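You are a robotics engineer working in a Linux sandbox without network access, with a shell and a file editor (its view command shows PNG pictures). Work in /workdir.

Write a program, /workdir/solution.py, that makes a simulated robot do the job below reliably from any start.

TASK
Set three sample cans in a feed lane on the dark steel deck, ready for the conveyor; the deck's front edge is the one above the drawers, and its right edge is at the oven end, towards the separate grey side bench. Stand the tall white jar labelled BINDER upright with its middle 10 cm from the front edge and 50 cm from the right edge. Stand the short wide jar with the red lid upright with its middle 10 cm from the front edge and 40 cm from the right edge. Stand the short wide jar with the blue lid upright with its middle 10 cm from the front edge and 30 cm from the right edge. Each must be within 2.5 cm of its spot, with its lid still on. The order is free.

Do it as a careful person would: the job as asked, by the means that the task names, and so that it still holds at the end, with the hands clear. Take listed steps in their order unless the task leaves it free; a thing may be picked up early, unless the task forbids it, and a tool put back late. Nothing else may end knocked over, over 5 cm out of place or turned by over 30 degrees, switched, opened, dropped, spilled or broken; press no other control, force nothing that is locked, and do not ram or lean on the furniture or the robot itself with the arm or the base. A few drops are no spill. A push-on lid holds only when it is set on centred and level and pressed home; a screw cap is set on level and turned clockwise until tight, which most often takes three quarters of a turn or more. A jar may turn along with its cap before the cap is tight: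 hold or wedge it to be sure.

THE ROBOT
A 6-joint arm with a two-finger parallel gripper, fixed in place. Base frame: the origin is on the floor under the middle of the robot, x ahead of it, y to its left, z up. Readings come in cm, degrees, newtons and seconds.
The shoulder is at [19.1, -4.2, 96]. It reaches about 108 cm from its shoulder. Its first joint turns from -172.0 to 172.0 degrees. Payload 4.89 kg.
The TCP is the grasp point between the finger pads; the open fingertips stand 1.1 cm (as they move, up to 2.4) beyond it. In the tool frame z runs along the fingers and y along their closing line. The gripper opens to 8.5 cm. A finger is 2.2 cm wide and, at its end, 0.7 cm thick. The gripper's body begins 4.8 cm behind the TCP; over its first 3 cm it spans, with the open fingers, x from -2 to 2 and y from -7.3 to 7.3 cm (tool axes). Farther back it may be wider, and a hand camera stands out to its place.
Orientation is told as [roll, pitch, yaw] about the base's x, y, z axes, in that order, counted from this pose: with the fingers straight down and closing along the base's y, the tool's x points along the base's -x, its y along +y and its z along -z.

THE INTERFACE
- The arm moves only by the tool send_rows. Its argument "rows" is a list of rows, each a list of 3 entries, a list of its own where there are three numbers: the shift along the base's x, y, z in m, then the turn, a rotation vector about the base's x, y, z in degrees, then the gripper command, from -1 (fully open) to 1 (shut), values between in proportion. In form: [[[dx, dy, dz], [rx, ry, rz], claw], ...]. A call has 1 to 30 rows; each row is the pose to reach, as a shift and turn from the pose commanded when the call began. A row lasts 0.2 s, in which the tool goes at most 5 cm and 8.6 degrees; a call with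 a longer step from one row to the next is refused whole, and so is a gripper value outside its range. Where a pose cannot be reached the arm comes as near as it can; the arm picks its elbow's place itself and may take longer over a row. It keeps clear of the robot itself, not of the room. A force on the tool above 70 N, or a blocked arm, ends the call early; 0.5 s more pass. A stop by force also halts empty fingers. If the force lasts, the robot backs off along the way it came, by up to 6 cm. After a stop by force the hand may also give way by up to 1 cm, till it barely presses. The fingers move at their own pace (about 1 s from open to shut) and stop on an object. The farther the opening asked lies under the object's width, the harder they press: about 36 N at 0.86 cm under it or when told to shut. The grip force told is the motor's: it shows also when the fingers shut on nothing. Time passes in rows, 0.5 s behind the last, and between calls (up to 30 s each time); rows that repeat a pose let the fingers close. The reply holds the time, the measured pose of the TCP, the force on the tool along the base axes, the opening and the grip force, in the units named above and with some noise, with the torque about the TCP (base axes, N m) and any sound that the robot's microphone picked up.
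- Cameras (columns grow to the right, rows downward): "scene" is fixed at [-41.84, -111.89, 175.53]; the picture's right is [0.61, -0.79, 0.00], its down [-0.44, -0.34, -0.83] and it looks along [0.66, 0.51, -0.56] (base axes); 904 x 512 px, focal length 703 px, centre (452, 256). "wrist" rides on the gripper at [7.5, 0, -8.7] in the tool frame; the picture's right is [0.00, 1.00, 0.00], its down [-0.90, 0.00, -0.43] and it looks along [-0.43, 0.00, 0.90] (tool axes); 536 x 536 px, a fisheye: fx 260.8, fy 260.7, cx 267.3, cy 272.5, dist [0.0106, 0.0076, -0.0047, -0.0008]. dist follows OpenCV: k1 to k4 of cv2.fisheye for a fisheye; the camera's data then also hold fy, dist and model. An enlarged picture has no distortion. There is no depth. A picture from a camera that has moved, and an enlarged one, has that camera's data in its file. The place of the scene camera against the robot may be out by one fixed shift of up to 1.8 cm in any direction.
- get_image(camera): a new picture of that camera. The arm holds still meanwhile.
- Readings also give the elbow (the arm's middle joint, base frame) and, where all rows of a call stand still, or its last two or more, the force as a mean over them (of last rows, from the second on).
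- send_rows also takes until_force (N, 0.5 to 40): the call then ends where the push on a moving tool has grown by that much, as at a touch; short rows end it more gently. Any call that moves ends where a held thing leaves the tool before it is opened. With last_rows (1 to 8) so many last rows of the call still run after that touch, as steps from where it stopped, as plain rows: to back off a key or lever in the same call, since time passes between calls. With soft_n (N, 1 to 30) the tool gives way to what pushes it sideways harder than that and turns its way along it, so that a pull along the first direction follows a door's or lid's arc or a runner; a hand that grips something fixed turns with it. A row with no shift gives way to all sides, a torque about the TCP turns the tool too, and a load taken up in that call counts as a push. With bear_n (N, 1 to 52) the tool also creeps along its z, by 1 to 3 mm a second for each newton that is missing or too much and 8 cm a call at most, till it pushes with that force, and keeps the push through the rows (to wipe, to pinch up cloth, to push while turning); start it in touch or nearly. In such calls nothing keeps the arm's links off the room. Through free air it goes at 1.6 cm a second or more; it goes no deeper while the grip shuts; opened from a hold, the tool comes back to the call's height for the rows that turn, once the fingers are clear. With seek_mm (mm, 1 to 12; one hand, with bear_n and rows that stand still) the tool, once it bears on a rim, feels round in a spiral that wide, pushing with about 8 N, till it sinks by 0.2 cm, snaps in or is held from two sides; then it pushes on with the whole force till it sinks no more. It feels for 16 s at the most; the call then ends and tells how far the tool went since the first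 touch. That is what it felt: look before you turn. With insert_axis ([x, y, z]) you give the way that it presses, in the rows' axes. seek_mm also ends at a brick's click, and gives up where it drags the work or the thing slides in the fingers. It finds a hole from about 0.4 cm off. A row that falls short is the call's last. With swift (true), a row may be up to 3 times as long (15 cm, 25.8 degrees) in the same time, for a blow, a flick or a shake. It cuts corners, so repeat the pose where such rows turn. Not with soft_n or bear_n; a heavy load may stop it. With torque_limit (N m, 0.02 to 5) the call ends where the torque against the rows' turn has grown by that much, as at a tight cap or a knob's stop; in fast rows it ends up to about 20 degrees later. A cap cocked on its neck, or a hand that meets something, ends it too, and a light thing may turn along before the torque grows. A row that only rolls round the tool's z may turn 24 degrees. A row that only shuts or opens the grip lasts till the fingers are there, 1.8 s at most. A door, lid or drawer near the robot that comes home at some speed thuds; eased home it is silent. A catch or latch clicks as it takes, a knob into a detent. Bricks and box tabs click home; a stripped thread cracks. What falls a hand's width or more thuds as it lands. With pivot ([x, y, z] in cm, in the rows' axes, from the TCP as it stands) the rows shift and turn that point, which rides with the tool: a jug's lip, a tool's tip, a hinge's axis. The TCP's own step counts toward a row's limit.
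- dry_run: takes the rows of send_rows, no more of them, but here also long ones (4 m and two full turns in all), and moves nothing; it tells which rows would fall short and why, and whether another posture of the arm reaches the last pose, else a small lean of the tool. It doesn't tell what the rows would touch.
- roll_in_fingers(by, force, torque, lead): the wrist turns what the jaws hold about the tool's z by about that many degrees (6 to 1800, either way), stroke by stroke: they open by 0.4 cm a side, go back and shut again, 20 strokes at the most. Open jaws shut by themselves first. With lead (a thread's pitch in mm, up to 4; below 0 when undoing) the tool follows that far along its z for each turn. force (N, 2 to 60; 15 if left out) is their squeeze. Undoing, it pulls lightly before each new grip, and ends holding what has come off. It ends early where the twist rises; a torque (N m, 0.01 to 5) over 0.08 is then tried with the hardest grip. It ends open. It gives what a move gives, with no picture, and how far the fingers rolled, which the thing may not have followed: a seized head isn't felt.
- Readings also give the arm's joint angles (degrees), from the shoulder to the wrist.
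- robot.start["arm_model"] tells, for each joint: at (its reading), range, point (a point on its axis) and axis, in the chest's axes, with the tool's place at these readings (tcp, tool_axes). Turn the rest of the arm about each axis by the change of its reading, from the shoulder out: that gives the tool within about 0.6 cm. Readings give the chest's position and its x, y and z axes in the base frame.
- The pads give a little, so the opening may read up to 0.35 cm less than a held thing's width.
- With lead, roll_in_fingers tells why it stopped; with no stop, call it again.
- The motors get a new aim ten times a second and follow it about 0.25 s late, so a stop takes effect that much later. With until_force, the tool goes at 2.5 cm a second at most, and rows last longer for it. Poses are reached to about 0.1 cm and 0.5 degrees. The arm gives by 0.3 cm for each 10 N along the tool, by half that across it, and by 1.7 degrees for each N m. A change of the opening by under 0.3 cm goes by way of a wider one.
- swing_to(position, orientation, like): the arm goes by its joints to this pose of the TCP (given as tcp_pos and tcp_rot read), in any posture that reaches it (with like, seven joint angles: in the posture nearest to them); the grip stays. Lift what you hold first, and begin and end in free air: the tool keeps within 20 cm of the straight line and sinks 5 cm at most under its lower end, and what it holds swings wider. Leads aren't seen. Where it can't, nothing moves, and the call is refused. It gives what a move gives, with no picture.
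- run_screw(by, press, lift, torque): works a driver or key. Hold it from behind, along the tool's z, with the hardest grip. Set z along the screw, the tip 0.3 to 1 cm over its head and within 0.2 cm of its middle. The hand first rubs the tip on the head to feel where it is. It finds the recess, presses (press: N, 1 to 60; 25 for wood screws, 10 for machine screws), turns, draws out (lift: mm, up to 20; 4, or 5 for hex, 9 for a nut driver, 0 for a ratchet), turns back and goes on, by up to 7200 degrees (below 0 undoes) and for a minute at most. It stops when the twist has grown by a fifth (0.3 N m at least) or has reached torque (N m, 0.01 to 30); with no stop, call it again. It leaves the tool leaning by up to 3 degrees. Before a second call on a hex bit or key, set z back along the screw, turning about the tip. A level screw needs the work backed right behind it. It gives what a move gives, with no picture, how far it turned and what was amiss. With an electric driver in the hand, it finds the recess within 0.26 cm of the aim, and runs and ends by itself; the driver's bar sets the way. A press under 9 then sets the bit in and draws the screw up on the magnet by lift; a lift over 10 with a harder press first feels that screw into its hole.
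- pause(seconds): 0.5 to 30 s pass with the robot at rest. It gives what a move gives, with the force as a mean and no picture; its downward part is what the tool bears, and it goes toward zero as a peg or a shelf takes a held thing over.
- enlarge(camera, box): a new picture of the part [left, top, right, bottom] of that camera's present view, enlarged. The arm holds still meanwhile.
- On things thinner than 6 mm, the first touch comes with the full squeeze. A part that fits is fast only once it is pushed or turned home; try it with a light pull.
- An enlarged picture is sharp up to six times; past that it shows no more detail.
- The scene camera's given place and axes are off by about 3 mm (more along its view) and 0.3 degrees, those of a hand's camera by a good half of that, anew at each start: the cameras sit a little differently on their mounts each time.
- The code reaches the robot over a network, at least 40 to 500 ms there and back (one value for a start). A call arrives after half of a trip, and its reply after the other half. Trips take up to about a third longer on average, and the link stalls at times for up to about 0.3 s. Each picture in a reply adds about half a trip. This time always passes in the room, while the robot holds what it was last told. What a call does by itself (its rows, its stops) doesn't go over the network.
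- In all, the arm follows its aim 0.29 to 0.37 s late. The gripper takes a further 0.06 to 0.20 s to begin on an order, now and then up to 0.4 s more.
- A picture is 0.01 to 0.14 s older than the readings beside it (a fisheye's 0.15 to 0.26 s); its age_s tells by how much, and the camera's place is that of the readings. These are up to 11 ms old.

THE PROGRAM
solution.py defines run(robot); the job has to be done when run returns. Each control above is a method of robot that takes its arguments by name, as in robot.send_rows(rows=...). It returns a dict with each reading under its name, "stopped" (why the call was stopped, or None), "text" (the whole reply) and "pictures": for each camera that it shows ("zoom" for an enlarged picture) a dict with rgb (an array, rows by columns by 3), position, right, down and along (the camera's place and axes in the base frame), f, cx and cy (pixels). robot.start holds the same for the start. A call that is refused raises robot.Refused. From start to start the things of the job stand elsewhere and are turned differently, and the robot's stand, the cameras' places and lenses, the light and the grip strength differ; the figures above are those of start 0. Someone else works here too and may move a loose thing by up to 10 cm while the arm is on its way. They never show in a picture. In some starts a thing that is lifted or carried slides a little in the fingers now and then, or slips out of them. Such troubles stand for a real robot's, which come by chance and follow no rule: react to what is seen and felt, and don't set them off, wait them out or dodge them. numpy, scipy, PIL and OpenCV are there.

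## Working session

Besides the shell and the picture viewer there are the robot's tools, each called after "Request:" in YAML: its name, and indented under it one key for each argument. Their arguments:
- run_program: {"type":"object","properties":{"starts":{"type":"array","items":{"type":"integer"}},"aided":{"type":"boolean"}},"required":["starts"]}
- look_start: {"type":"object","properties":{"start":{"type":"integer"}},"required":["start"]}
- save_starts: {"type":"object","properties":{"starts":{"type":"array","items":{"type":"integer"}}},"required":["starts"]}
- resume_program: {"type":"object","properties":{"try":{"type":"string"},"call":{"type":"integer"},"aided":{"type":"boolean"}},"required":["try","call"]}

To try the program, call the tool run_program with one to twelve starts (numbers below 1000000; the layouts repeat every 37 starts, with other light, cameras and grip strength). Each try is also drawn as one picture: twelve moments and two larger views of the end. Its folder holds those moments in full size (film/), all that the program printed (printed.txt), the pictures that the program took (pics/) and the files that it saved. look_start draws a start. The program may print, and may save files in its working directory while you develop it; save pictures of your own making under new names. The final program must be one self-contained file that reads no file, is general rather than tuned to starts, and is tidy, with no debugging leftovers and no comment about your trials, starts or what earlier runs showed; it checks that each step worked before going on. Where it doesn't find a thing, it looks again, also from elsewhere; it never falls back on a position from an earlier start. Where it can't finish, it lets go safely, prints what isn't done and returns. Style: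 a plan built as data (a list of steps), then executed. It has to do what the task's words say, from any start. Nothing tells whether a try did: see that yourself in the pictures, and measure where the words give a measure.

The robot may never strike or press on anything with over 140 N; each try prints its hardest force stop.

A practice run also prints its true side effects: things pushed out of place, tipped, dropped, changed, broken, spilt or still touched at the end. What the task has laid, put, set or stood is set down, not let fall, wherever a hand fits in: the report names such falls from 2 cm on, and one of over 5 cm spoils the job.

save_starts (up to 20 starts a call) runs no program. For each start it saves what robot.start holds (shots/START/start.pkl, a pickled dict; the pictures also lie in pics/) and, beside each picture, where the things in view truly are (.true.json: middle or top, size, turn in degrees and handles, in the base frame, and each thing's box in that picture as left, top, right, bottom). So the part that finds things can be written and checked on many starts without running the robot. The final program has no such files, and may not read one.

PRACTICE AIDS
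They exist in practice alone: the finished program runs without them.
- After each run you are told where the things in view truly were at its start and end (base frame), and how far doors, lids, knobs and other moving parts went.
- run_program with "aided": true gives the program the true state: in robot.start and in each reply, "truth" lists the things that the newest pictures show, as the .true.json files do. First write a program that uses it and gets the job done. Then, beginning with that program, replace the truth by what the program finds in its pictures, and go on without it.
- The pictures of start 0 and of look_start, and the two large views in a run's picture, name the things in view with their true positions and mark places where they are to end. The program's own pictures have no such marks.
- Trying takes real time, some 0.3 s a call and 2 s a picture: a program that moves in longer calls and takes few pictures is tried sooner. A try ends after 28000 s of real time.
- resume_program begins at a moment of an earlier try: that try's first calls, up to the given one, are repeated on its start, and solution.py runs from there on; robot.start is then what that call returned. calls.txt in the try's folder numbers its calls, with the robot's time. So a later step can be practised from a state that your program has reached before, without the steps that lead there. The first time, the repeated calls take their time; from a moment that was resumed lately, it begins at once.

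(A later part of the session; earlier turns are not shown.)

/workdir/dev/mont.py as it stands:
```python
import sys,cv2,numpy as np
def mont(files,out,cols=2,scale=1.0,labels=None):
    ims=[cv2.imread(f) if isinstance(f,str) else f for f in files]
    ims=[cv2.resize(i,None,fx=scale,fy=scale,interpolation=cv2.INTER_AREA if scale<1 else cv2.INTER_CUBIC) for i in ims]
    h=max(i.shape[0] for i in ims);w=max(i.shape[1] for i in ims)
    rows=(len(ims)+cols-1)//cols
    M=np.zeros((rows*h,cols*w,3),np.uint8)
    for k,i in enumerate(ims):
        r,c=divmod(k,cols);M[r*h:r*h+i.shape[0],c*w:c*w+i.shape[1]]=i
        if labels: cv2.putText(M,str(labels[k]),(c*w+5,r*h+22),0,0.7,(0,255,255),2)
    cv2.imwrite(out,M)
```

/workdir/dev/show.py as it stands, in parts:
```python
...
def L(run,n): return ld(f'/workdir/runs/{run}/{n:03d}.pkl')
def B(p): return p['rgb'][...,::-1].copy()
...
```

```bash
cd /workdir; cat dev/p3_deck.py dev/p4_arm.py dev/p9_dev.py; cat dev/show.py
```

```text
# ---------------------------------------------------------------- finding the deck

@dataclass
class Deck:
    corner: np.ndarray   # where the front and right edges meet
    inward: np.ndarray   # square to the front edge

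    @property
    def leftward(self):
        return np.cross(UP, self.inward)

    def point(self, from_front, from_right, height=0.0):
        return self.corner + from_front * self.inward + from_right * self.leftward + height * UP

    def places(self, from_front, from_right):
        """A grid of (x, y) places over these ranges of distance from the two edges."""
        spans = np.array([from_front, from_right], float)
        cells = grid(spans.mean(1), np.ptp(spans, axis=1) / 2)
        return (self.corner + cells @ np.array([self.inward, self.leftward]))[:, :2]


def first_edge(pic, start, outward, width, reach, blur):
    """Going over the deck from start, the first sharp, straight step across the way; or None."""
    step = blur / 3
    distances = np.arange(0, reach, step)
    lanes = np.linspace(-width / 2, width / 2, 25)
    points = start + lanes[:, None, None] * np.cross(UP, outward) + distances[:, None] * outward
    light = sample(np.log(pic["rgb"].astype(np.float32) + 10), pic, points)
    fine, broad = (gaussian_filter1d(light, sigma, axis=1, order=1) for sigma in (3, 9))
    sharpness = np.nan_to_num(np.linalg.norm(np.median(fine - broad, axis=0), axis=-1))
    over = np.flatnonzero(sharpness > 0.008)
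    if len(over) == 0:
        return None
    near = slice(over[0], over[0] + 16)
    slope = np.nan_to_num(np.linalg.norm(np.median(fine, axis=0), axis=-1))
    return start + distances[near][np.argmax(slope[near])] * outward


def straight_run(points, least):
    """The largest set of points on one line that runs roughly along y; None if under least."""
    best = []
    for a, b in combinations(points, 2):
        direction = unit(b - a)
        if abs(direction[1]) > 0.97:
            on_line = [p for p in points if abs(np.cross(p - a, direction)[2]) < 0.5]
            best = max(best, on_line, key=len)
    return np.array(best) if len(best) >= least else None


def front_edge_points(pic):
    """Points of the front edge, from a picture taken over the deck's front strip."""
    x, y, _ = pic["position"]
    found = (first_edge(pic, np.array([x + 2, y - ahead, DECK_Z]), level(180), 7, 30, 0.3)
             for ahead in range(0, 36, 5))
    return [p for p in found if p is not None]


def right_edge_point(pic, start, inward, reach):
    """A point of the right edge, going along the deck from a start on its front edge; or None."""
    rightward = np.cross(inward, UP)
    found = [first_edge(pic, start + d * inward, rightward, 4, reach, 0.15) for d in (4, 6.5, 9, 11.5, 14)]
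    found = np.array([p for p in found if p is not None])
    if len(found) < 3:
        return None
    offsets = found @ rightward
    agreeing = found[np.abs(offsets - np.median(offsets)) < 0.6]
    return agreeing.mean(0) if len(agreeing) >= 3 else None


# ---------------------------------------------------------------- the arm

FINGERS_DOWN = np.diag([-1.0, 1.0, -1.0])
FULL_OPENING = 8.5
TRAVEL_Z = DECK_Z + 24   # the empty hand is over everything loose from here up


@dataclass
class Pose:
    """A hand pose with a level closing line: the fingers lean from straight down towards azimuth."""
    position: np.ndarray
    azimuth: float
    lean: float

    @property
    def axes(self):
        turn = Rotation.from_euler("yz", [-self.lean, self.azimuth], degrees=True)
        return turn.as_matrix() @ FINGERS_DOWN

    def shifted(self, shift):
        return Pose(self.position + shift, self.azimuth, self.lean)

    def backed(self, distance):
        return self.shifted(-distance * self.axes[:, 2])

    def at_height(self, z):
        return self.shifted((z - self.position[2]) * UP)

    def as_array(self):
        return np.r_[self.position, self.azimuth, self.lean]


class Arm:
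    def __init__(self, robot):
        self.robot = robot
        self.reading = robot.start
        self.claw = -1.0
        model = robot.start["arm_model"]
        base, shoulder, _, elbow, wrist1, wrist2, wrist3 = np.array(model["point"], float)
        hinge, _, _, _, wrist2_axis, wrist3_axis = np.array(model["axis"], float)[1:]
        self.base = base + robot.start["chest position"]
        self.side_offset = (wrist2 - base) @ hinge
        self.span = sum(np.linalg.norm(np.cross(link, hinge)) for link in (elbow - shoulder, wrist1 - elbow))
        self.wrist_offset = abs((wrist3 - wrist2) @ wrist2_axis)
        self.hand_length = abs((model["tcp"] - wrist2) @ wrist3_axis)

    @property
    def position(self):
        return np.array(self.reading["tcp_pos"], float)

    @property
    def axes(self):
        return Rotation.from_euler("xyz", self.reading["tcp_rot"], degrees=True).as_matrix() @ FINGERS_DOWN

    @property
    def pose(self):
        closing, fingers = self.axes[:, 1], self.axes[:, 2]
        radial = self.bearing(self.position)
        azimuth = radial + wrap(np.degrees(np.arctan2(-closing[0], closing[1])) - radial)
        return Pose(self.position, azimuth, np.degrees(np.arctan2(fingers @ level(azimuth), -fingers[2])))

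    @property
    def opening(self):
        return self.reading["gripper_width"]

    def bearing(self, point):
        """The azimuth of a point, seen from the arm's first axis."""
        return np.degrees(np.arctan2(point[1] - self.base[1], point[0] - self.base[0]))

    def reaches(self, *poses):
        for pose in poses:
            fingers = pose.axes[:, 2]
            wrist = pose.position - self.hand_length * fingers - self.base
            radius = np.hypot(*wrist[:2])
            if radius < 24:
                return False
            heading = np.degrees(np.arctan2(wrist[1], wrist[0]) - np.arcsin(self.side_offset / radius))
            hinge = level(heading + 90)
            forearm_end = wrist - self.wrist_offset * unit(np.cross(fingers, hinge))
            if np.linalg.norm(np.cross(forearm_end, hinge)) > self.span - 0.25:
                return False
            if abs(wrap(pose.azimuth - heading)) > 165:
                return False
        return True

    def move(self, *poses, speed=20.0, touch=None):
        """Go through the poses, easing in and out; False if the move was stopped."""
        knots = np.array([p.as_array() for p in (self.pose, *poses)])
        legs = np.diff(knots, axis=0)
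        rows = np.maximum(np.linalg.norm(legs[:, :3], axis=1) / (0.2 * speed),
                          np.linalg.norm(legs[:, 3:], axis=1) / 7)
        marks = np.r_[0, np.cumsum(rows + 1e-6)]
        count = int(np.ceil(marks[-1])) + (0 if touch else 2)
        pace = np.ones(count) if touch else np.minimum(np.minimum(np.arange(count), np.arange(count)[::-1]) + 1, 3)
        progress = np.cumsum(pace) / pace.sum() * marks[-1]
        track = np.array([np.interp(progress, marks, column) for column in knots.T]).T
        track = [Pose(row[:3], row[3], row[4]) for row in track]
        options = {"until_force": touch} if touch else {}
        for part in np.array_split(np.arange(count), -(-count // 30)):
            self.reading = self.robot.send_rows(rows=[self.row(track[i]) for i in part], **options)
            if self.reading["stopped"]:
                return False
        return True

    def row(self, pose):
        turn = Rotation.from_matrix(pose.axes @ self.axes.T).as_rotvec(degrees=True)
        return [((pose.position - self.position) / 100).tolist(), turn.tolist(), self.claw]

    def travel(self, pose):
        """Take the empty hand up, over and down to a pose."""
        here = self.pose
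        way = []
        if np.linalg.norm(pose.position[:2] - here.position[:2]) > 4 or abs(pose.azimuth - here.azimuth) > 15:
            way = [self.raised(p) for p in (here, pose) if p.position[2] < TRAVEL_Z]
        if not self.move(*way, pose):
            raise Trouble(f"the arm was stopped on its way: {self.reading['stopped']}")

    def raised(self, pose):
        """The pose at travelling height, drawn in as far as the arm's reach asks."""
        for back in range(0, 21, 2):
            high = pose.at_height(TRAVEL_Z).shifted(-back * level(self.bearing(pose.position)))
            if self.reaches(high):
                break
        return high

    def set_opening(self, width):
        self.claw = float(np.clip(1 - 2 * width / FULL_OPENING, -1, 1))
        self.reading = self.robot.send_rows(rows=[[[0, 0, 0], [0, 0, 0], self.claw]] * 3)

    def picture(self, camera="wrist"):
        return self.robot.get_image(camera=camera)["pictures"][camera]

    def close_up(self, camera, pic, points):
        """An enlarged picture of the part of pic that shows these points."""
        height, width = pic["rgb"].shape[:2]
        uv = np.clip(project(pic, points), 0, [width, height])
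        size = np.clip(np.ptp(uv, axis=0).max() + 16, 90, height)
        corner = np.clip((uv.min(0) + uv.max(0) - size) / 2, 0, [width - size, height - size])
        box = [int(v) for v in (*corner, *(corner + size))]
        return self.robot.enlarge(camera=camera, box=box)["pictures"]["zoom"]


def wrap(angle):
    return (angle + 180) % 360 - 180




# ---- development logging
import pickle as _pk
_LOG = open("log.txt", "w")
np.set_printoptions(precision=2, suppress=True, linewidth=200)
def _log(*a): print(*a, file=_LOG, flush=True)
_N = [0]
class _Spy:
    def __init__(s, r): s._r = r; s.start = r.start; s.Refused = r.Refused
    def __getattr__(s, n):
        f = getattr(s._r, n)
        def call(**k):
            r = f(**k); _N[0] += 1
            if "pictures" in r and r["pictures"]:
                _pk.dump(r, open("%03d.pkl" % _N[0], "wb"))
                _log(_N[0], n, k, [(t["name"][:4], t["centre"], t["tilt"]) for t in r.get("truth", []) if t["name"].endswith(" jar")])
            elif "tcp_pos" in r:
                _log(_N[0], n, len(k.get("rows", [])), "t", r["clock"], r["tcp_pos"], r["tcp_rot"], "F", r["wrist_force"], "w", r["gripper_width"], r["gripper_force"], r["stopped"] or "", [l for l in r["text"].split("\n") if "sound" in l or "heard" in l] or "")
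                if r["stopped"] and "as much as was asked" not in r["stopped"]: print("STOP", _N[0], r["tcp_pos"], r["stopped"][:90])
            return r
        return call
def _trace(cls, name, show=False):
    f = getattr(cls, name)
    def g(self, *a, **k):
        r = f(self, *a, **k)
        _log("   ", name, a[0].colour if a and isinstance(a[0], Jar) else "", "->", r[0] if isinstance(r, tuple) else r)
        if show and not r: print("!", name, a[0].colour, "call", _N[0])
        return r
    setattr(cls, name, g)
for _n in ("sight", "choose_grip"): _trace(Job, _n)
for _n in ("pick", "carry", "set_down"): _trace(Job, _n, True)
_md = Job.measure_deck
def _m(self):
    _md(self); _log("DECK", self.deck); print("deck", self.deck.corner[:2], "yaw %.2f" % np.degrees(self.deck.inward[1]))
Job.measure_deck = _m
_run = run
def run(robot): _run(_Spy(robot))
import sys
exec(''.join(open('/workdir/dev/'+f).read() for f in ('p1_head.py','p2_vision.py','p3_deck.py','p4_arm.py','p5_task.py')))
from vis0 import ld
from mont import mont
import glob
def L(run,n): return ld(f'/workdir/runs/{run}/{n:03d}.pkl')
def B(p): return p['rgb'][...,::-1].copy()
def tru(p,n): return np.array([x for x in p['truth'] if x['name'].startswith(n) and x['name'].endswith(' jar')][0]['centre'])
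```

```bash
cd /workdir; cat dev/p5_task.py
```

```text
# ---------------------------------------------------------------- room for the hand

def hand_points(opening):
    """Points on the outside of the fingers and the hand camera, in the tool frame."""
    flanks = ((1.9, 0.7), (0.5, 0.75), (-1.0, 0.9), (-2.0, 1.6), (-3.2, 2.6), (-4.8, 3.1), (-6.5, 3.1))
    fingers = [(x, side * (opening / 2 + out), z) for z, out in flanks for x in (-1.1, 0, 1.1) for side in (-1, 1)]
    camera = [(x, y, z) for x, z in ((6, -8), (8, -8.5), (10, -9.5)) for y in (-2, 0, 2)]
    return np.array(fingers + camera)


class Surroundings:
    """The bare deck round a jar: in each direction it ends at the first edge that a picture shows."""
    HALF, CELL = 16.0, 0.2

    def __init__(self, pic, jar, seen):
        self.centre = seen.middle[:2]
        size = round(2 * self.HALF / self.CELL) + 1
        cells = grid(self.centre, self.HALF, self.CELL).reshape(size, size, 2)
        floor = np.dstack([cells, np.full((size, size), DECK_Z)])
        light = np.nan_to_num(sample(np.log(pic["rgb"].astype(np.float32) + 10), pic, floor), nan=2.3)
        light = cv2.GaussianBlur(cv2.medianBlur(light, 5), (0, 0), 0.8)
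        edges = np.hypot(*np.gradient(light, self.CELL, axis=(0, 1))).max(-1) > 0.33

        a = np.linspace(0, 2 * np.pi, 24, endpoint=False)
        ring = (jar.radius + 0.6) * np.c_[np.cos(a), np.sin(a)] @ np.array(across(seen.axis))
        solid = np.vstack([seen.middle + end * (jar.height / 2 + 0.5) * seen.axis + ring for end in (-1, 1)])
        own = np.zeros(pic["rgb"].shape[:2], np.float32)
        cv2.fillConvexPoly(own, cv2.convexHull(project(pic, solid).round().astype(np.int32)), 1)
        edges &= ~(sample(own, pic, floor) > 0.5)

        offsets = cells - self.centre
        radius = np.linalg.norm(offsets, axis=-1)
        sector = (np.degrees(np.arctan2(offsets[..., 1], offsets[..., 0])) // 5).astype(int) % 72
        bare = np.full(72, np.inf)
        np.minimum.at(bare, sector[edges], radius[edges] + self.CELL)
        taken = radius >= bare[sector]
        self.distance = self.CELL * (distance_transform_edt(~taken) - distance_transform_edt(taken))

    def clearance(self, points):
        """How far the deck is bare round the places under these points; below zero over a thing."""
        index = (points[:, :2] - self.centre + self.HALF) / self.CELL
        return map_coordinates(self.distance, index.T[::-1], order=1, mode="nearest")


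# ---------------------------------------------------------------- the job

SURE = 0.55              # match score from which a sighting counts
ON_SPOT = 1.3            # a jar seen farther than this from its spot is set again
FINGER_GAP = 0.9         # between each open finger and the jar
CARRY_HEIGHT = 10.0      # of a jar's foot, over everything that stands on the deck
STANDOFF = 10.0          # from where the hand closes in on a jar
ATTEMPTS = 6


class Job:
    def __init__(self, robot):
        self.arm = Arm(robot)
        self.deck = None
        self.known = {}          # the latest sighting of each jar
        self.held = None
        self.done = set()

    # -- the deck

    def measure_deck(self):
        """Find the front edge, then the right edge; each must agree between two viewpoints."""
        front = self.find_front_edge()
        right = []
        for inside, y, z, azimuth, lean in ((10, -62, 32, -88, 20), (8, -80, 40, -88, 25), (14, -72, 44, -95, 25),
                                            (4, -78, 34, -80, 25), (12, -84, 28, -90, 25)):
            self.arm.travel(Pose(np.array([front[:, 0].mean() + inside, y, DECK_Z + z]), azimuth, lean))
            pic = self.arm.picture()
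            run = straight_run([*front, *front_edge_points(pic)], len(front) + 3)
            if run is None:
                continue
            front = run
            slope, x0 = np.polyfit(front[:, 1], front[:, 0], 1)
            inward = unit(np.array([1, -slope, 0]))
            near, far = (np.array([x0 + slope * v, v, DECK_Z]) for v in pic["position"][1] - np.array([22, 80]))
            zoom = self.arm.close_up("wrist", pic, [near, far, near + 17 * inward, far + 17 * inward])
            point = right_edge_point(zoom, near, inward, np.linalg.norm(far - near))
            if point is None:
                continue
            for earlier in right:
                if abs(np.cross(inward, point - earlier)[2]) < 1.0:
                    point = (2 * point + earlier) / 3
                    self.deck = Deck(point - ((point - near) @ inward) * inward, inward)
                    return
            right.append(point)
        raise Trouble("the deck's right edge was not found")

    def find_front_edge(self):
        for x, y in ((42, -30), (48, -22), (36, -42)):
            self.arm.travel(Pose(np.array([x, y, DECK_Z + 32]), -45, 0))
            run = straight_run(front_edge_points(self.arm.picture()), 5)
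            if run is not None:
                return run
        raise Trouble("the deck's front edge was not found")

    def spot(self, jar):
        return self.deck.point(*SPOTS[jar])

    # -- looking for jars

    def viewpoint(self, from_front, from_right, height, turn, lean):
        position = self.deck.point(from_front, from_right, height)
        return Pose(position, self.arm.bearing(position) + turn, lean)

    def lane_view(self, turn=55):
        return self.viewpoint(4, 53, 25, turn, 12)

    def viewpoints(self, jar):
        """Poses that between them show the deck, the likeliest for this jar first."""
        front = [self.viewpoint(21, 82, 28, -5, 8), self.lane_view(), self.viewpoint(22, 62, 30, -10, 10)]
        back = [self.viewpoint(56, 122, 33, 0, 36), self.viewpoint(56, 102, 33, 0, 36),
                self.viewpoint(56, 136, 33, 5, 36), self.viewpoint(36, 112, 34, 0, 5)]
        return back + front if jar is WHITE else front + back

    def sight(self, jar, pic, places):
        """The jar as the picture shows it at one of the places; None if it is not there."""
        view = JarView(pic, jar)
        seen = view.search(places)
        if seen.score < 0.7:
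            seen = max(seen, view.search(places, lying=True), key=lambda s: s.score)
        return seen if seen.score >= SURE else None

    def look_closely(self, jar, seen):
        """Look at the jar from nearby and above; gives the new sighting and the picture."""
        azimuth = self.arm.bearing(seen.middle)
        for lean, back in ((0, -4), (10, 0), (20, 4), (30, 8), (40, 12), (45, 16), (50, 20)):
            pose = Pose(seen.middle - back * level(azimuth), azimuth, lean).at_height(TRAVEL_Z + 2)
            if self.arm.reaches(pose):
                break
        self.arm.travel(pose)
        pic = self.arm.picture()
        return self.sight(jar, pic, grid(seen.middle[:2], 14)), pic

    def hints(self, jar):
        """Rough sightings of the jar: the latest one, then new ones from one viewpoint after another."""
        if jar in self.known:
            yield self.known.pop(jar)
        places = self.deck.places((2, 112), (4, 165))
        for pose in self.viewpoints(jar):
            self.arm.travel(pose)
            yield self.sight(jar, self.arm.picture(), places)
        yield self.sight(jar, self.arm.picture("scene"), places)

    def find(self, jar):
        for hint in self.hints(jar):
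            if hint is not None:
                seen, pic = self.look_closely(jar, hint)
                if seen is not None:
                    self.known[jar] = seen
                    return seen, pic
        raise Trouble(f"the {jar.name} was not found")

    # -- choosing how to hold a jar

    def crowding(self, jar, pose):
        """How deep the open hand at this pose comes into the room of the other jars."""
        points = pose.position + hand_points(2 * (jar.radius + FINGER_GAP)) @ pose.axes.T
        depth = 0.0
        for other, seen in self.known.items():
            if other is not jar:
                along = (points - seen.middle) @ seen.axis
                aside = np.linalg.norm(np.cross(points - seen.middle, seen.axis), axis=1)
                gap = np.maximum(np.abs(along) - other.height / 2, aside - other.radius)
                depth = max(depth, 1.0 - gap.min())
        return depth

    def grip_poses(self, jar, foot, grips):
        """Reachable hand poses at a jar that stands on foot, each with a cost for its awkwardness."""
        for rank, (lean, height) in enumerate(grips):
            for turn in range(-90, 91, 5):
                pose = Pose(foot + height * UP, self.arm.bearing(foot) + turn, lean)
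                if self.arm.reaches(pose, pose.shifted(3.5 * UP)):
                    yield pose, (turn / 45) ** 2 + 0.5 * rank + 20 * self.crowding(jar, pose)

    def choose_grip(self, jar, seen, pic, blocked):
        """The grip that keeps the fingers clearest of what the picture shows round the jar."""
        clutter = clutter_map(pic, jar, seen)
        outline = hand_points(2 * (jar.radius + FINGER_GAP))
        options = []
        for pose, cost in self.grip_poses(jar, seen.middle - jar.height / 2 * UP, jar.grips):
            points = pose.position + outline @ pose.axes.T
            lowness = np.minimum(np.exp((pose.position[2] - points[:, 2]) / 4), 1)
            cost += np.nan_to_num(sample(clutter, pic, points), nan=0.3) @ lowness
            cost += 30 * sum(abs(pose.azimuth - azimuth) < 12 for azimuth in blocked)
            options.append((cost, pose))
        if not options:
            raise Trouble(f"the {jar.name} is out of reach")
        return min(options, key=lambda option: option[0])[1]

    # -- picking and placing

    def holding(self, jar):
        return abs(self.arm.opening - 2 * jar.radius + 0.2) < 1.0

    def close_in(self, jar, grip, blocked):
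        """Bring the open fingers round the jar, looking again on the way; None if it has moved."""
        self.arm.travel(grip.backed(STANDOFF))
        self.arm.set_opening(2 * (jar.radius + FINGER_GAP))
        for back in (6.0, 0.0):
            seen = self.sight(jar, self.arm.picture(), grid(grip.position[:2], 4))
            if seen is None or not seen.upright:
                return None
            self.known[jar] = seen
            shift = (seen.middle - grip.position) * [1, 1, 0]
            if np.linalg.norm(shift) > 1.5:
                return None
            grip = grip.shifted(shift)
            way = [grip.backed(back)] if back else [grip.backed(5.5), grip]
            if not self.arm.move(*way, speed=2.5 if back == 0 else 8, touch=None if back else 6):
                blocked.append(grip.azimuth)
                return None
        return grip

    def withdraw(self):
        """Back the open hand off along its fingers."""
        here = self.arm.pose
        if here.position[2] < TRAVEL_Z - 4:
            self.arm.move(here.backed(STANDOFF), speed=10)

    def pick(self, jar, seen, pic, blocked):
        """Take the jar; gives the grip, or None with the hand empty and clear."""
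        grip = self.close_in(jar, self.choose_grip(jar, seen, pic, blocked), blocked)
        if grip is not None:
            self.arm.set_opening(0)
            if self.holding(jar):
                self.held = jar
                return grip
            self.arm.set_opening(FULL_OPENING)
        self.withdraw()
        return None

    def carry(self, jar, grip, target):
        """Carry the jar from grip to just over target; False if it was lost on the way."""
        top = grip.position[2] + CARRY_HEIGHT
        lifted = grip.shifted(3 * UP)
        way = [lifted.shifted(-5 * level(grip.azimuth) * (jar is WHITE)).at_height(top)]
        if (grip.position - self.deck.corner) @ self.deck.inward > 45:
            way.append(self.viewpoint(28, 88, top - DECK_Z, 0, grip.lean))
        way += [target.at_height(top), target.shifted(3.5 * UP)]
        return (self.arm.move(lifted, speed=6) and self.holding(jar)
                and self.arm.move(*way, speed=15) and self.holding(jar))

    def set_down(self, jar, target):
        """Lower the jar until the deck bears it, then let go; False if it never touched."""
        touched = not self.arm.move(target.shifted(-1.5 * UP), speed=1.5, touch=4)
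        self.let_go(jar)
        return touched

    def let_go(self, jar):
        self.arm.set_opening(2 * (jar.radius + FINGER_GAP) + 0.4)
        self.held = None
        self.withdraw()

    def is_on_spot(self, jar, seen):
        return (seen is not None and seen.upright
                and np.linalg.norm((seen.middle - self.spot(jar))[:2]) < ON_SPOT)

    def inspect_lane(self, jars):
        """Look at the lane and note which of these jars stand on their spots."""
        self.done -= set(jars)
        for turn in (55, 30, 80):
            self.arm.travel(self.lane_view(turn))
            pic = self.arm.picture()
            for jar in jars:
                seen = self.sight(jar, pic, grid(self.spot(jar)[:2], 14))
                if seen is not None:
                    self.known[jar] = seen
                    jars = [other for other in jars if other is not jar]
                    if self.is_on_spot(jar, seen):
                        self.done.add(jar)
            if not jars:
                return

    def stand_on_spot(self, jar):
        blocked = []
        for _ in range(ATTEMPTS):
            seen, pic = self.find(jar)
            if self.is_on_spot(jar, seen):
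                self.done.add(jar)
                return
            if not seen.upright:
                raise Trouble(f"the {jar.name} lies on its side")
            grip = self.pick(jar, seen, pic, blocked)
            if grip is None:
                continue
            held_as = [(grip.lean, grip.position[2] - DECK_Z)]
            target = min(self.grip_poses(jar, self.spot(jar), held_as), key=lambda option: option[1])[0]
            if not self.carry(jar, grip, target):
                self.known[jar] = Sighting(self.arm.position * [1, 1, 0] + DECK_Z * UP, UP, 0)
                self.let_go(jar)
                continue
            self.set_down(jar, target)
            self.known[jar] = Sighting(self.spot(jar) + jar.height / 2 * UP, UP, 0)
            self.inspect_lane([jar])
            if jar in self.done:
                return
        raise Trouble(f"the {jar.name} could not be stood on its spot")

    def check_lane(self):
        """See that all jars still stand on their spots, and put right any that do not."""
        for _ in range(3):
            self.inspect_lane(list(SPOTS))
            astray = [jar for jar in SPOTS if jar not in self.done]
            if not astray:
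                return
            for jar in astray:
                self.stand_on_spot(jar)
        raise Trouble("the jars do not stay on their spots")


def run(robot):
    job = Job(robot)
    for step, *arguments in PLAN:
        try:
            getattr(job, step)(*arguments)
        except (Trouble, robot.Refused) as trouble:
            print(f"{step}: {trouble}")
            if job.deck is None:
                break
    for jar in SPOTS:
        print(f"The {jar.name} {'stands' if jar in job.done else 'does NOT stand'} on its spot.")
```

View /workdir/start0/pics/000_scene.png

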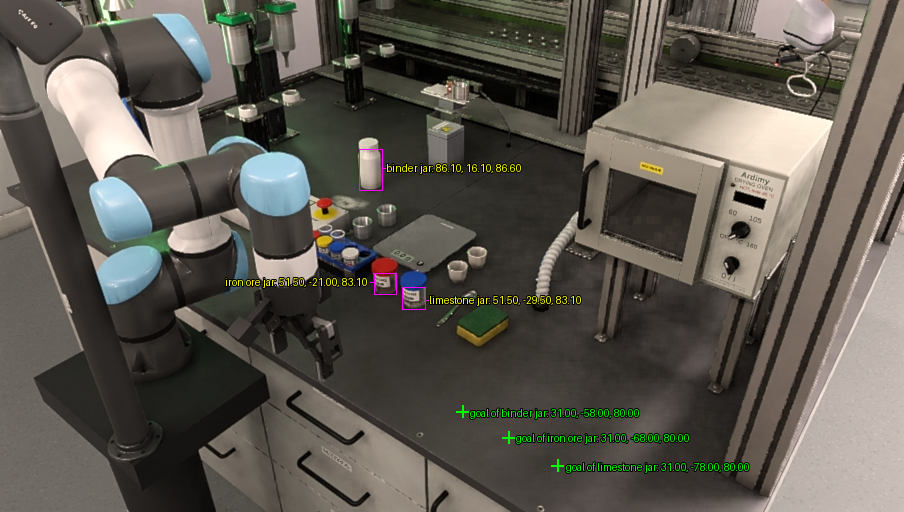

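```bash
cd /workdir; ls runs/009_start55 | head -80; cat runs/009_start55/log.txt | cut -c1-220 | tail -60; cat dev/vis0.py | head -30; cat dev/mont.py
```

```text
002.pkl
004.pkl
005.pkl
007.pkl
008.pkl
010.pkl
012.pkl
015.pkl
017.pkl
026.pkl
028.pkl
030.pkl
033.pkl
035.pkl
044.pkl
046.pkl
048.pkl
050.pkl
052.pkl
054.pkl
057.pkl
059.pkl
063.pkl
066.pkl
069.pkl
072.pkl
075.pkl
078.pkl
081.pkl
084.pkl
087.pkl
090.pkl
093.pkl
095.pkl
097.pkl
099.pkl
101.pkl
104.pkl
107.pkl
110.pkl
113.pkl
116.pkl
119.pkl
122.pkl
125.pkl
128.pkl
131.pkl
134.pkl
calls.txt
film
film.png
log.txt
pics
printed.txt
solution.py
100 send_rows 30 t 266.6 [100.81, 9.61, 106.06] [-0.1, -29.7, 5.8] F [1.1, -0.2, 0.7] w 7.78 0.1  
101 get_image {'camera': 'wrist'} [('bind', [108.9, 10.5, 86.6], 0), ('iron', [30.7, -72.3, 83.1], 0), ('lime', [30.9, -82.5, 83.1], 0)]
    sight white -> Sighting(middle=array([108.79,  10.48,  86.75]), axis=array([0., 0., 1.]), score=0.9872831836432027)
    choose_grip white -> Pose(position=array([108.79,  10.48,  89.6 ]), azimuth=np.float64(45.81955291816283), lean=50)
102 send_rows 11 t 272.1 [103.44, 5.09, 96.0] [0.2, -50.1, 45.7] F [-0.5, 0.2, 0.6] w 7.78 0.0  
103 send_rows 3 t 273.5 [103.44, 5.09, 96.01] [0.2, -50.0, 45.6] F [-0.2, -0.2, -0.1] w 7.78 0.1  
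104 get_image {'camera': 'wrist'} [('bind', [108.9, 10.5, 86.6], 0), ('iron', [30.7, -72.3, 83.1], 0), ('lime', [30.9, -82.5, 83.1], 0)]
    sight white -> None
105 send_rows 8 t 280.3 [98.04, -0.4, 102.44] [0.1, -50.1, 45.6] F [-0.4, 0.6, 0.8] w 7.78 0.1  
    pick white -> None
106 send_rows 9 t 282.9 [100.73, 9.75, 106.01] [-0.2, -30.3, 6.3] F [-0.6, 0.0, 1.0] w 7.78 0.1  
107 get_image {'camera': 'wrist'} [('bind', [108.9, 10.5, 86.6], 0), ('iron', [30.7, -72.3, 83.1], 0), ('lime', [30.9, -82.5, 83.1], 0)]
    sight white -> Sighting(middle=array([108.79,  10.58,  86.75]), axis=array([0., 0., 1.]), score=0.9893700152187491)
    choose_grip white -> Pose(position=array([108.79,  10.58,  89.6 ]), azimuth=np.float64(45.87472300141832), lean=50)
108 send_rows 11 t 288.6 [103.58, 5.13, 96.05] [0.2, -49.8, 45.5] F [0.0, 0.2, 0.5] w 7.78 0.1  
109 send_rows 3 t 290.0 [103.58, 5.12, 96.06] [0.2, -49.8, 45.5] F [-0.2, 0.5, 0.5] w 7.78 0.1  
110 get_image {'camera': 'wrist'} [('bind', [108.9, 10.5, 86.6], 0), ('iron', [30.7, -72.3, 83.1], 0), ('lime', [30.9, -82.5, 83.1], 0)]
    sight white -> None
111 send_rows 8 t 296.8 [98.22, -0.43, 102.45] [0.2, -49.8, 45.5] F [-0.5, -0.1, -0.2] w 7.78 0.0  
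    pick white -> None
112 send_rows 9 t 299.4 [100.73, 9.72, 106.13] [0.1, -30.0, 5.9] F [0.2, -0.1, 0.4] w 7.78 0.0  
113 get_image {'camera': 'wrist'} [('bind', [108.9, 10.5, 86.6], 0), ('iron', [30.7, -72.3, 83.1], 0), ('lime', [30.9, -82.5, 83.1], 0)]
    sight white -> Sighting(middle=array([108.79,  10.53,  86.75]), axis=array([0., 0., 1.]), score=0.9842092366375255)
    choose_grip white -> Pose(position=array([108.79,  10.53,  89.6 ]), azimuth=np.float64(45.847139319846505), lean=50)
114 send_rows 11 t 304.4 [103.45, 5.05, 96.02] [0.1, -50.3, 45.9] F [0.0, -0.1, -0.7] w 7.78 0.1  
115 send_rows 3 t 305.9 [103.46, 5.06, 96.03] [0.1, -50.2, 45.9] F [0.1, 0.4, -0.4] w 7.78 0.1  
116 get_image {'camera': 'wrist'} [('bind', [108.9, 10.5, 86.6], 0), ('iron', [30.7, -72.3, 83.1], 0), ('lime', [30.9, -82.5, 83.1], 0)]
    sight white -> None
117 send_rows 8 t 312.5 [98.24, -0.47, 102.32] [-0.2, -49.9, 46.0] F [0.3, 0.8, 0.2] w 7.78 0.2  
    pick white -> None
118 send_rows 9 t 315.2 [100.78, 9.71, 106.01] [0.0, -30.0, 5.9] F [0.2, 1.1, 0.3] w 7.78 0.0  
119 get_image {'camera': 'wrist'} [('bind', [108.9, 10.5, 86.6], 0), ('iron', [30.7, -72.3, 83.1], 0), ('lime', [30.9, -82.5, 83.1], 0)]
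    sight white -> Sighting(middle=array([108.79,  10.58,  86.75]), axis=array([0., 0., 1.]), score=0.9886059177998476)
    choose_grip white -> Pose(position=array([108.79,  10.58,  89.6 ]), azimuth=np.float64(45.87472300141832), lean=50)
120 send_rows 11 t 320.9 [103.49, 5.17, 96.12] [0.0, -50.1, 45.8] F [0.3, -0.8, 0.4] w 7.78 0.1  
121 send_rows 3 t 322.4 [103.49, 5.17, 96.13] [0.0, -50.1, 45.8] F [1.3, 0.4, -0.1] w 7.78 0.0  
122 get_image {'camera': 'wrist'} [('bind', [108.9, 10.5, 86.6], 0), ('iron', [30.7, -72.3, 83.1], 0), ('lime', [30.9, -82.5, 83.1], 0)]
    sight white -> None
123 send_rows 8 t 328.9 [98.23, -0.36, 102.48] [0.0, -50.1, 45.8] F [0.0, 0.1, 0.3] w 7.78 0.0  
    pick white -> None
124 send_rows 9 t 331.6 [100.69, 9.74, 105.96] [-0.2, -30.0, 6.2] F [0.7, 0.0, 0.3] w 7.78 0.1  
125 get_image {'camera': 'wrist'} [('bind', [108.9, 10.5, 86.6], 0), ('iron', [30.7, -72.3, 83.1], 0), ('lime', [30.9, -82.5, 83.1], 0)]
    sight white -> Sighting(middle=array([108.79,  10.53,  86.75]), axis=array([0., 0., 1.]), score=0.9864787620743698)
    choose_grip white -> Pose(position=array([108.79,  10.53,  89.6 ]), azimuth=np.float64(45.847139319846505), lean=50)
126 send_rows 11 t 336.6 [103.61, 5.11, 96.07] [0.4, -50.0, 45.5] F [0.4, -0.1, -0.4] w 7.78 0.0  
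127 send_rows 3 t 338.0 [103.61, 5.12, 96.07] [0.4, -50.0, 45.4] F [-0.5, -0.2, -0.4] w 7.78 0.1  
128 get_image {'camera': 'wrist'} [('bind', [108.9, 10.5, 86.6], 0), ('iron', [30.7, -72.3, 83.1], 0), ('lime', [30.9, -82.5, 83.1], 0)]
    sight white -> None
129 send_rows 8 t 345.9 [98.08, -0.43, 102.57] [-0.3, -50.1, 46.0] F [-0.4, -0.7, 0.8] w 7.78 0.1  
    pick white -> None
130 send_rows 9 t 348.6 [100.84, 9.66, 105.81] [0.1, -30.0, 5.7] F [0.2, 0.5, -0.3] w 7.78 0.0  
131 get_image {'camera': 'wrist'} [('bind', [108.9, 10.5, 86.6], 0), ('iron', [30.7, -72.3, 83.1], 0), ('lime', [30.9, -82.5, 83.1], 0)]
    sight white -> Sighting(middle=array([108.79,  10.53,  86.75]), axis=array([0., 0., 1.]), score=0.9899542848337006)
    choose_grip white -> Pose(position=array([108.79,  10.53,  89.6 ]), azimuth=np.float64(45.847139319846505), lean=50)
132 send_rows 11 t 353.5 [103.52, 5.27, 96.02] [0.0, -49.9, 45.9] F [0.6, 0.5, 0.3] w 7.78 0.0  
133 send_rows 3 t 355.0 [103.52, 5.27, 96.04] [-0.1, -49.9, 45.9] F [0.5, 0.5, 0.0] w 7.78 0.1  
134 get_image {'camera': 'wrist'} [('bind', [108.9, 10.5, 86.6], 0), ('iron', [30.7, -72.3, 83.1], 0), ('lime', [30.9, -82.5, 83.1], 0)]
    sight white -> None
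135 send_rows 8 t 361.8 [98.15, -0.34, 102.73] [-0.1, -49.9, 46.0] F [-0.8, -0.1, -0.8] w 7.78 0.1  
    pick white -> None
import numpy as np, cv2, pickle, glob
def project(pic, points):
    d = np.asarray(points, float) - pic["position"]
    x, y, z = d @ pic["right"], d @ pic["down"], d @ pic["along"]
    if pic.get("model") == "fisheye":
        r = np.hypot(x, y) + 1e-9
        t = np.arctan2(r, z)
        s = t * (1 + sum(k * t ** (2 * i + 2) for i, k in enumerate(pic["dist"]))) / r
        s = np.where(t < 1.2, s, 1e4)
    else:
        s = 1 / np.maximum(z, 1e-3)
    return np.stack([pic["cx"] + pic["f"] * s * x, pic["cy"] + pic.get("fy", pic["f"]) * s * y], -1)
def sample(img, uv):
    uv=uv.astype(np.float32)
    return cv2.remap(img,uv[...,0],uv[...,1],cv2.INTER_LINEAR)
def plan(pic,z,x0,x1,y0,y1,res):
    X,Y=np.meshgrid(np.arange(x0,x1,res),np.arange(y0,y1,res),indexing='ij')
    return sample(pic['rgb'],project(pic,np.stack([X,Y,np.full_like(X,z)],-1)))
def ld(f):
    r=pickle.load(open(f,'rb'));p=list(r['pictures'].values())[0];p['truth']=r.get('truth');return p
import sys,cv2,numpy as np
def mont(files,out,cols=2,scale=1.0,labels=None):
    ims=[cv2.imread(f) if isinstance(f,str) else f for f in files]
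    ims=[cv2.resize(i,None,fx=scale,fy=scale,interpolation=cv2.INTER_AREA if scale<1 else cv2.INTER_CUBIC) for i in ims]
    h=max(i.shape[0] for i in ims);w=max(i.shape[1] for i in ims)
    rows=(len(ims)+cols-1)//cols
    M=np.zeros((rows*h,cols*w,3),np.uint8)
    for k,i in enumerate(ims):
        r,c=divmod(k,cols);M[r*h:r*h+i.shape[0],c*w:c*w+i.shape[1]]=i
        if labels: cv2.putText(M,str(labels[k]),(c*w+5,r*h+22),0,0.7,(0,255,255),2)
    cv2.imwrite(out,M)
```

```bash
cd /workdir/dev; cat > /tmp/a.py <<'E'
exec(open('/workdir/dev/show.py').read())
ims=[B(L('009_start55',n)) for n in (54,57,59,101,104,63)]
mont(ims,'/workdir/dev/m0.png',cols=3,labels=[54,57,59,101,104,63])
E
python3 /tmp/a.py; grep -n "^5[0-9] \|^6[0-4] " ../runs/009_start55/log.txt | cut -c1-200
```

```text
71:50 get_image {'camera': 'wrist'} [('bind', [108.9, 10.5, 86.6], 0), ('iron', [30.7, -72.3, 83.1], 0), ('lime', [30.9, -82.5, 83.1], 0)]
73:51 send_rows 27 t 129.1 [76.74, 9.58, 113.09] [-0.1, -35.8, 7.8] F [0.1, -0.1, -0.1] w 7.78 0.2  
74:52 get_image {'camera': 'wrist'} [('bind', [108.9, 10.5, 86.6], 0), ('iron', [30.7, -72.3, 83.1], 0), ('lime', [30.9, -82.5, 83.1], 0)]
76:53 send_rows 9 t 133.9 [100.65, 9.57, 106.03] [-0.1, -30.2, 6.1] F [0.4, 0.5, 0.0] w 7.78 0.1  
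77:54 get_image {'camera': 'wrist'} [('bind', [108.9, 10.5, 86.6], 0), ('iron', [30.7, -72.3, 83.1], 0), ('lime', [30.9, -82.5, 83.1], 0)]
80:55 send_rows 8 t 138.5 [103.56, 7.48, 97.78] [0.4, -37.9, 30.3] F [0.8, 0.4, 0.1] w 7.78 0.0  
81:56 send_rows 3 t 140.0 [103.55, 7.49, 97.8] [0.4, -37.9, 30.2] F [-0.3, -0.1, 0.9] w 7.78 0.1  
82:57 get_image {'camera': 'wrist'} [('bind', [108.9, 10.5, 86.6], 0), ('iron', [30.7, -72.3, 83.1], 0), ('lime', [30.9, -82.5, 83.1], 0)]
84:58 send_rows 5 t 143.1 [105.64, 8.53, 94.49] [-0.1, -38.1, 31.1] F [0.6, 0.4, 1.1] w 7.78 0.1  
85:59 get_image {'camera': 'wrist'} [('bind', [108.9, 10.5, 86.6], 0), ('iron', [30.7, -72.3, 83.1], 0), ('lime', [30.9, -82.5, 83.1], 0)]
87:60 send_rows 13 t 145.7 [106.16, 8.92, 94.24] [-0.4, -38.1, 31.3] F [-0.7, 1.2, 2.0] w 7.78 0.1 stopped in row 4: the force on the tool changed by as much as was asked; the commanded pose now lies 
88:61 send_rows 8 t 148.2 [100.7, 5.65, 101.93] [0.2, -37.9, 30.9] F [0.3, -0.1, -0.1] w 7.78 0.1  
90:62 send_rows 7 t 150.5 [100.96, 9.82, 106.03] [0.1, -29.9, 5.6] F [0.5, -0.3, -0.3] w 7.78 0.1  
91:63 get_image {'camera': 'wrist'} [('bind', [108.9, 10.5, 86.6], 0), ('iron', [30.7, -72.3, 83.1], 0), ('lime', [30.9, -82.5, 83.1], 0)]
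94:64 send_rows 11 t 155.6 [103.56, 4.97, 96.13] [0.4, -50.2, 45.3] F [0.3, -0.3, -0.3] w 7.78 0.0  Traceback (most recent call last):
  File "/tmp/a.py", line 1, in <module>
    exec(open('/workdir/dev/show.py').read())
    ~~~~^^^^^^^^^^^^^^^^^^^^^^^^^^^^^^^^^^^^^
  File "<string>", line 3, in <module>
ModuleNotFoundError: No module named 'vis0'
```

View /workdir/dev/m0.png

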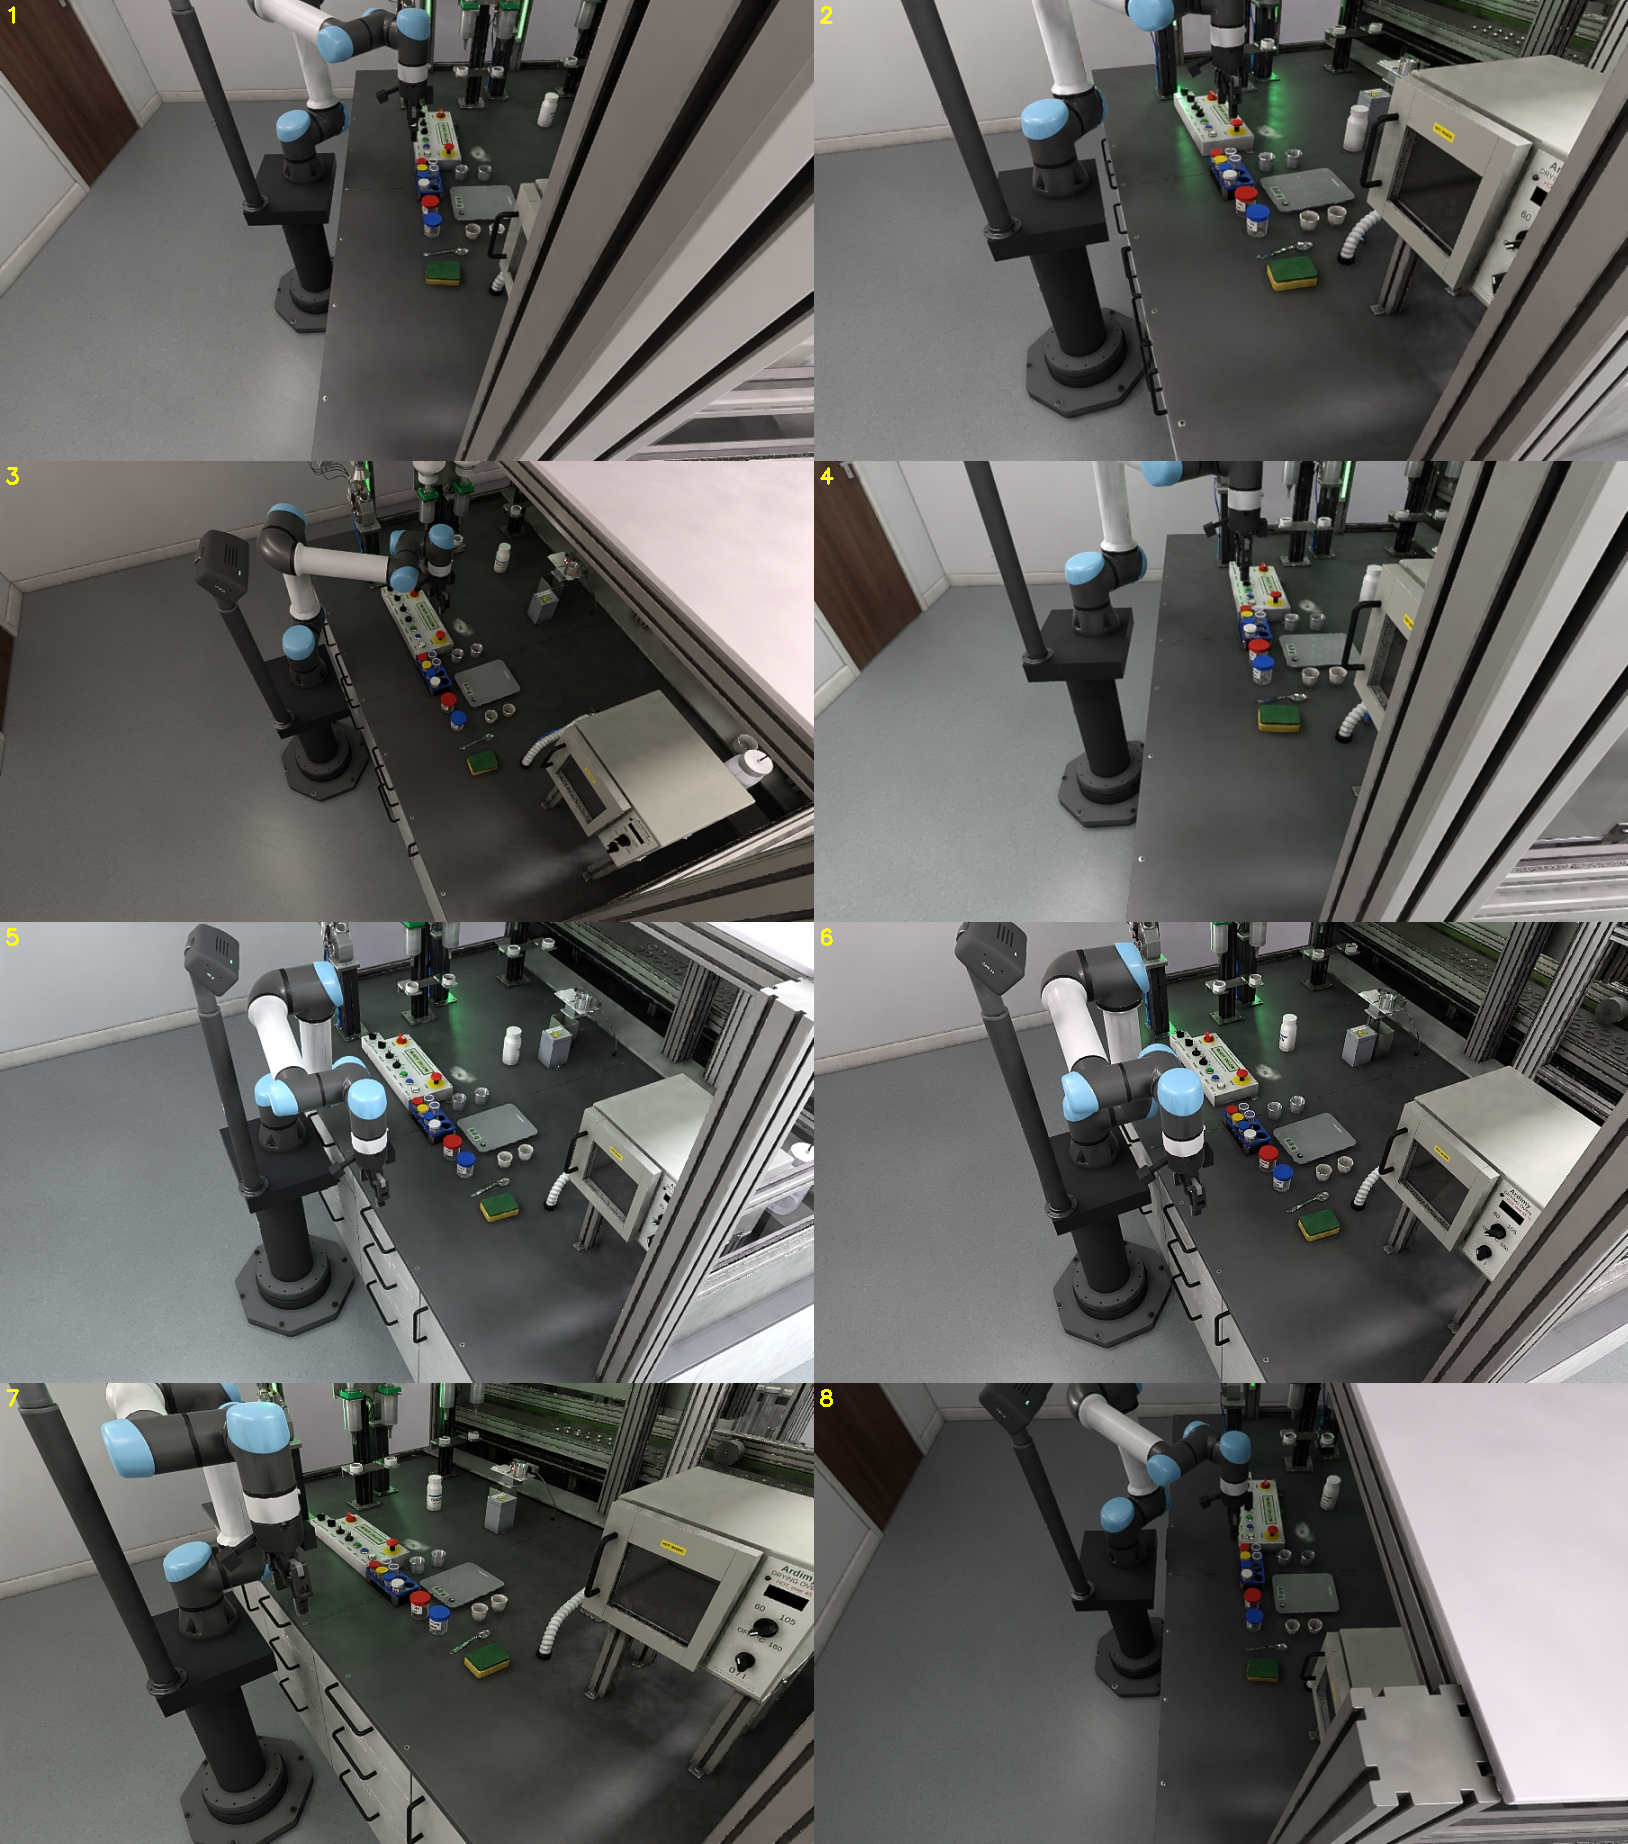

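```bash
cd /workdir/dev; sed -i 's/^import sys$/import sys; sys.path.insert(0,"\/workdir\/dev")/' show.py; cat > /tmp/a.py <<'E'
exec(open('/workdir/dev/show.py').read())
ims=[B(L('009_start55',n)) for n in (54,57,59,104)]
mont(ims,'/workdir/dev/m0.png',cols=2,labels=[54,57,59,104])
E
python3 /tmp/a.py
```

```text
(no output)
```

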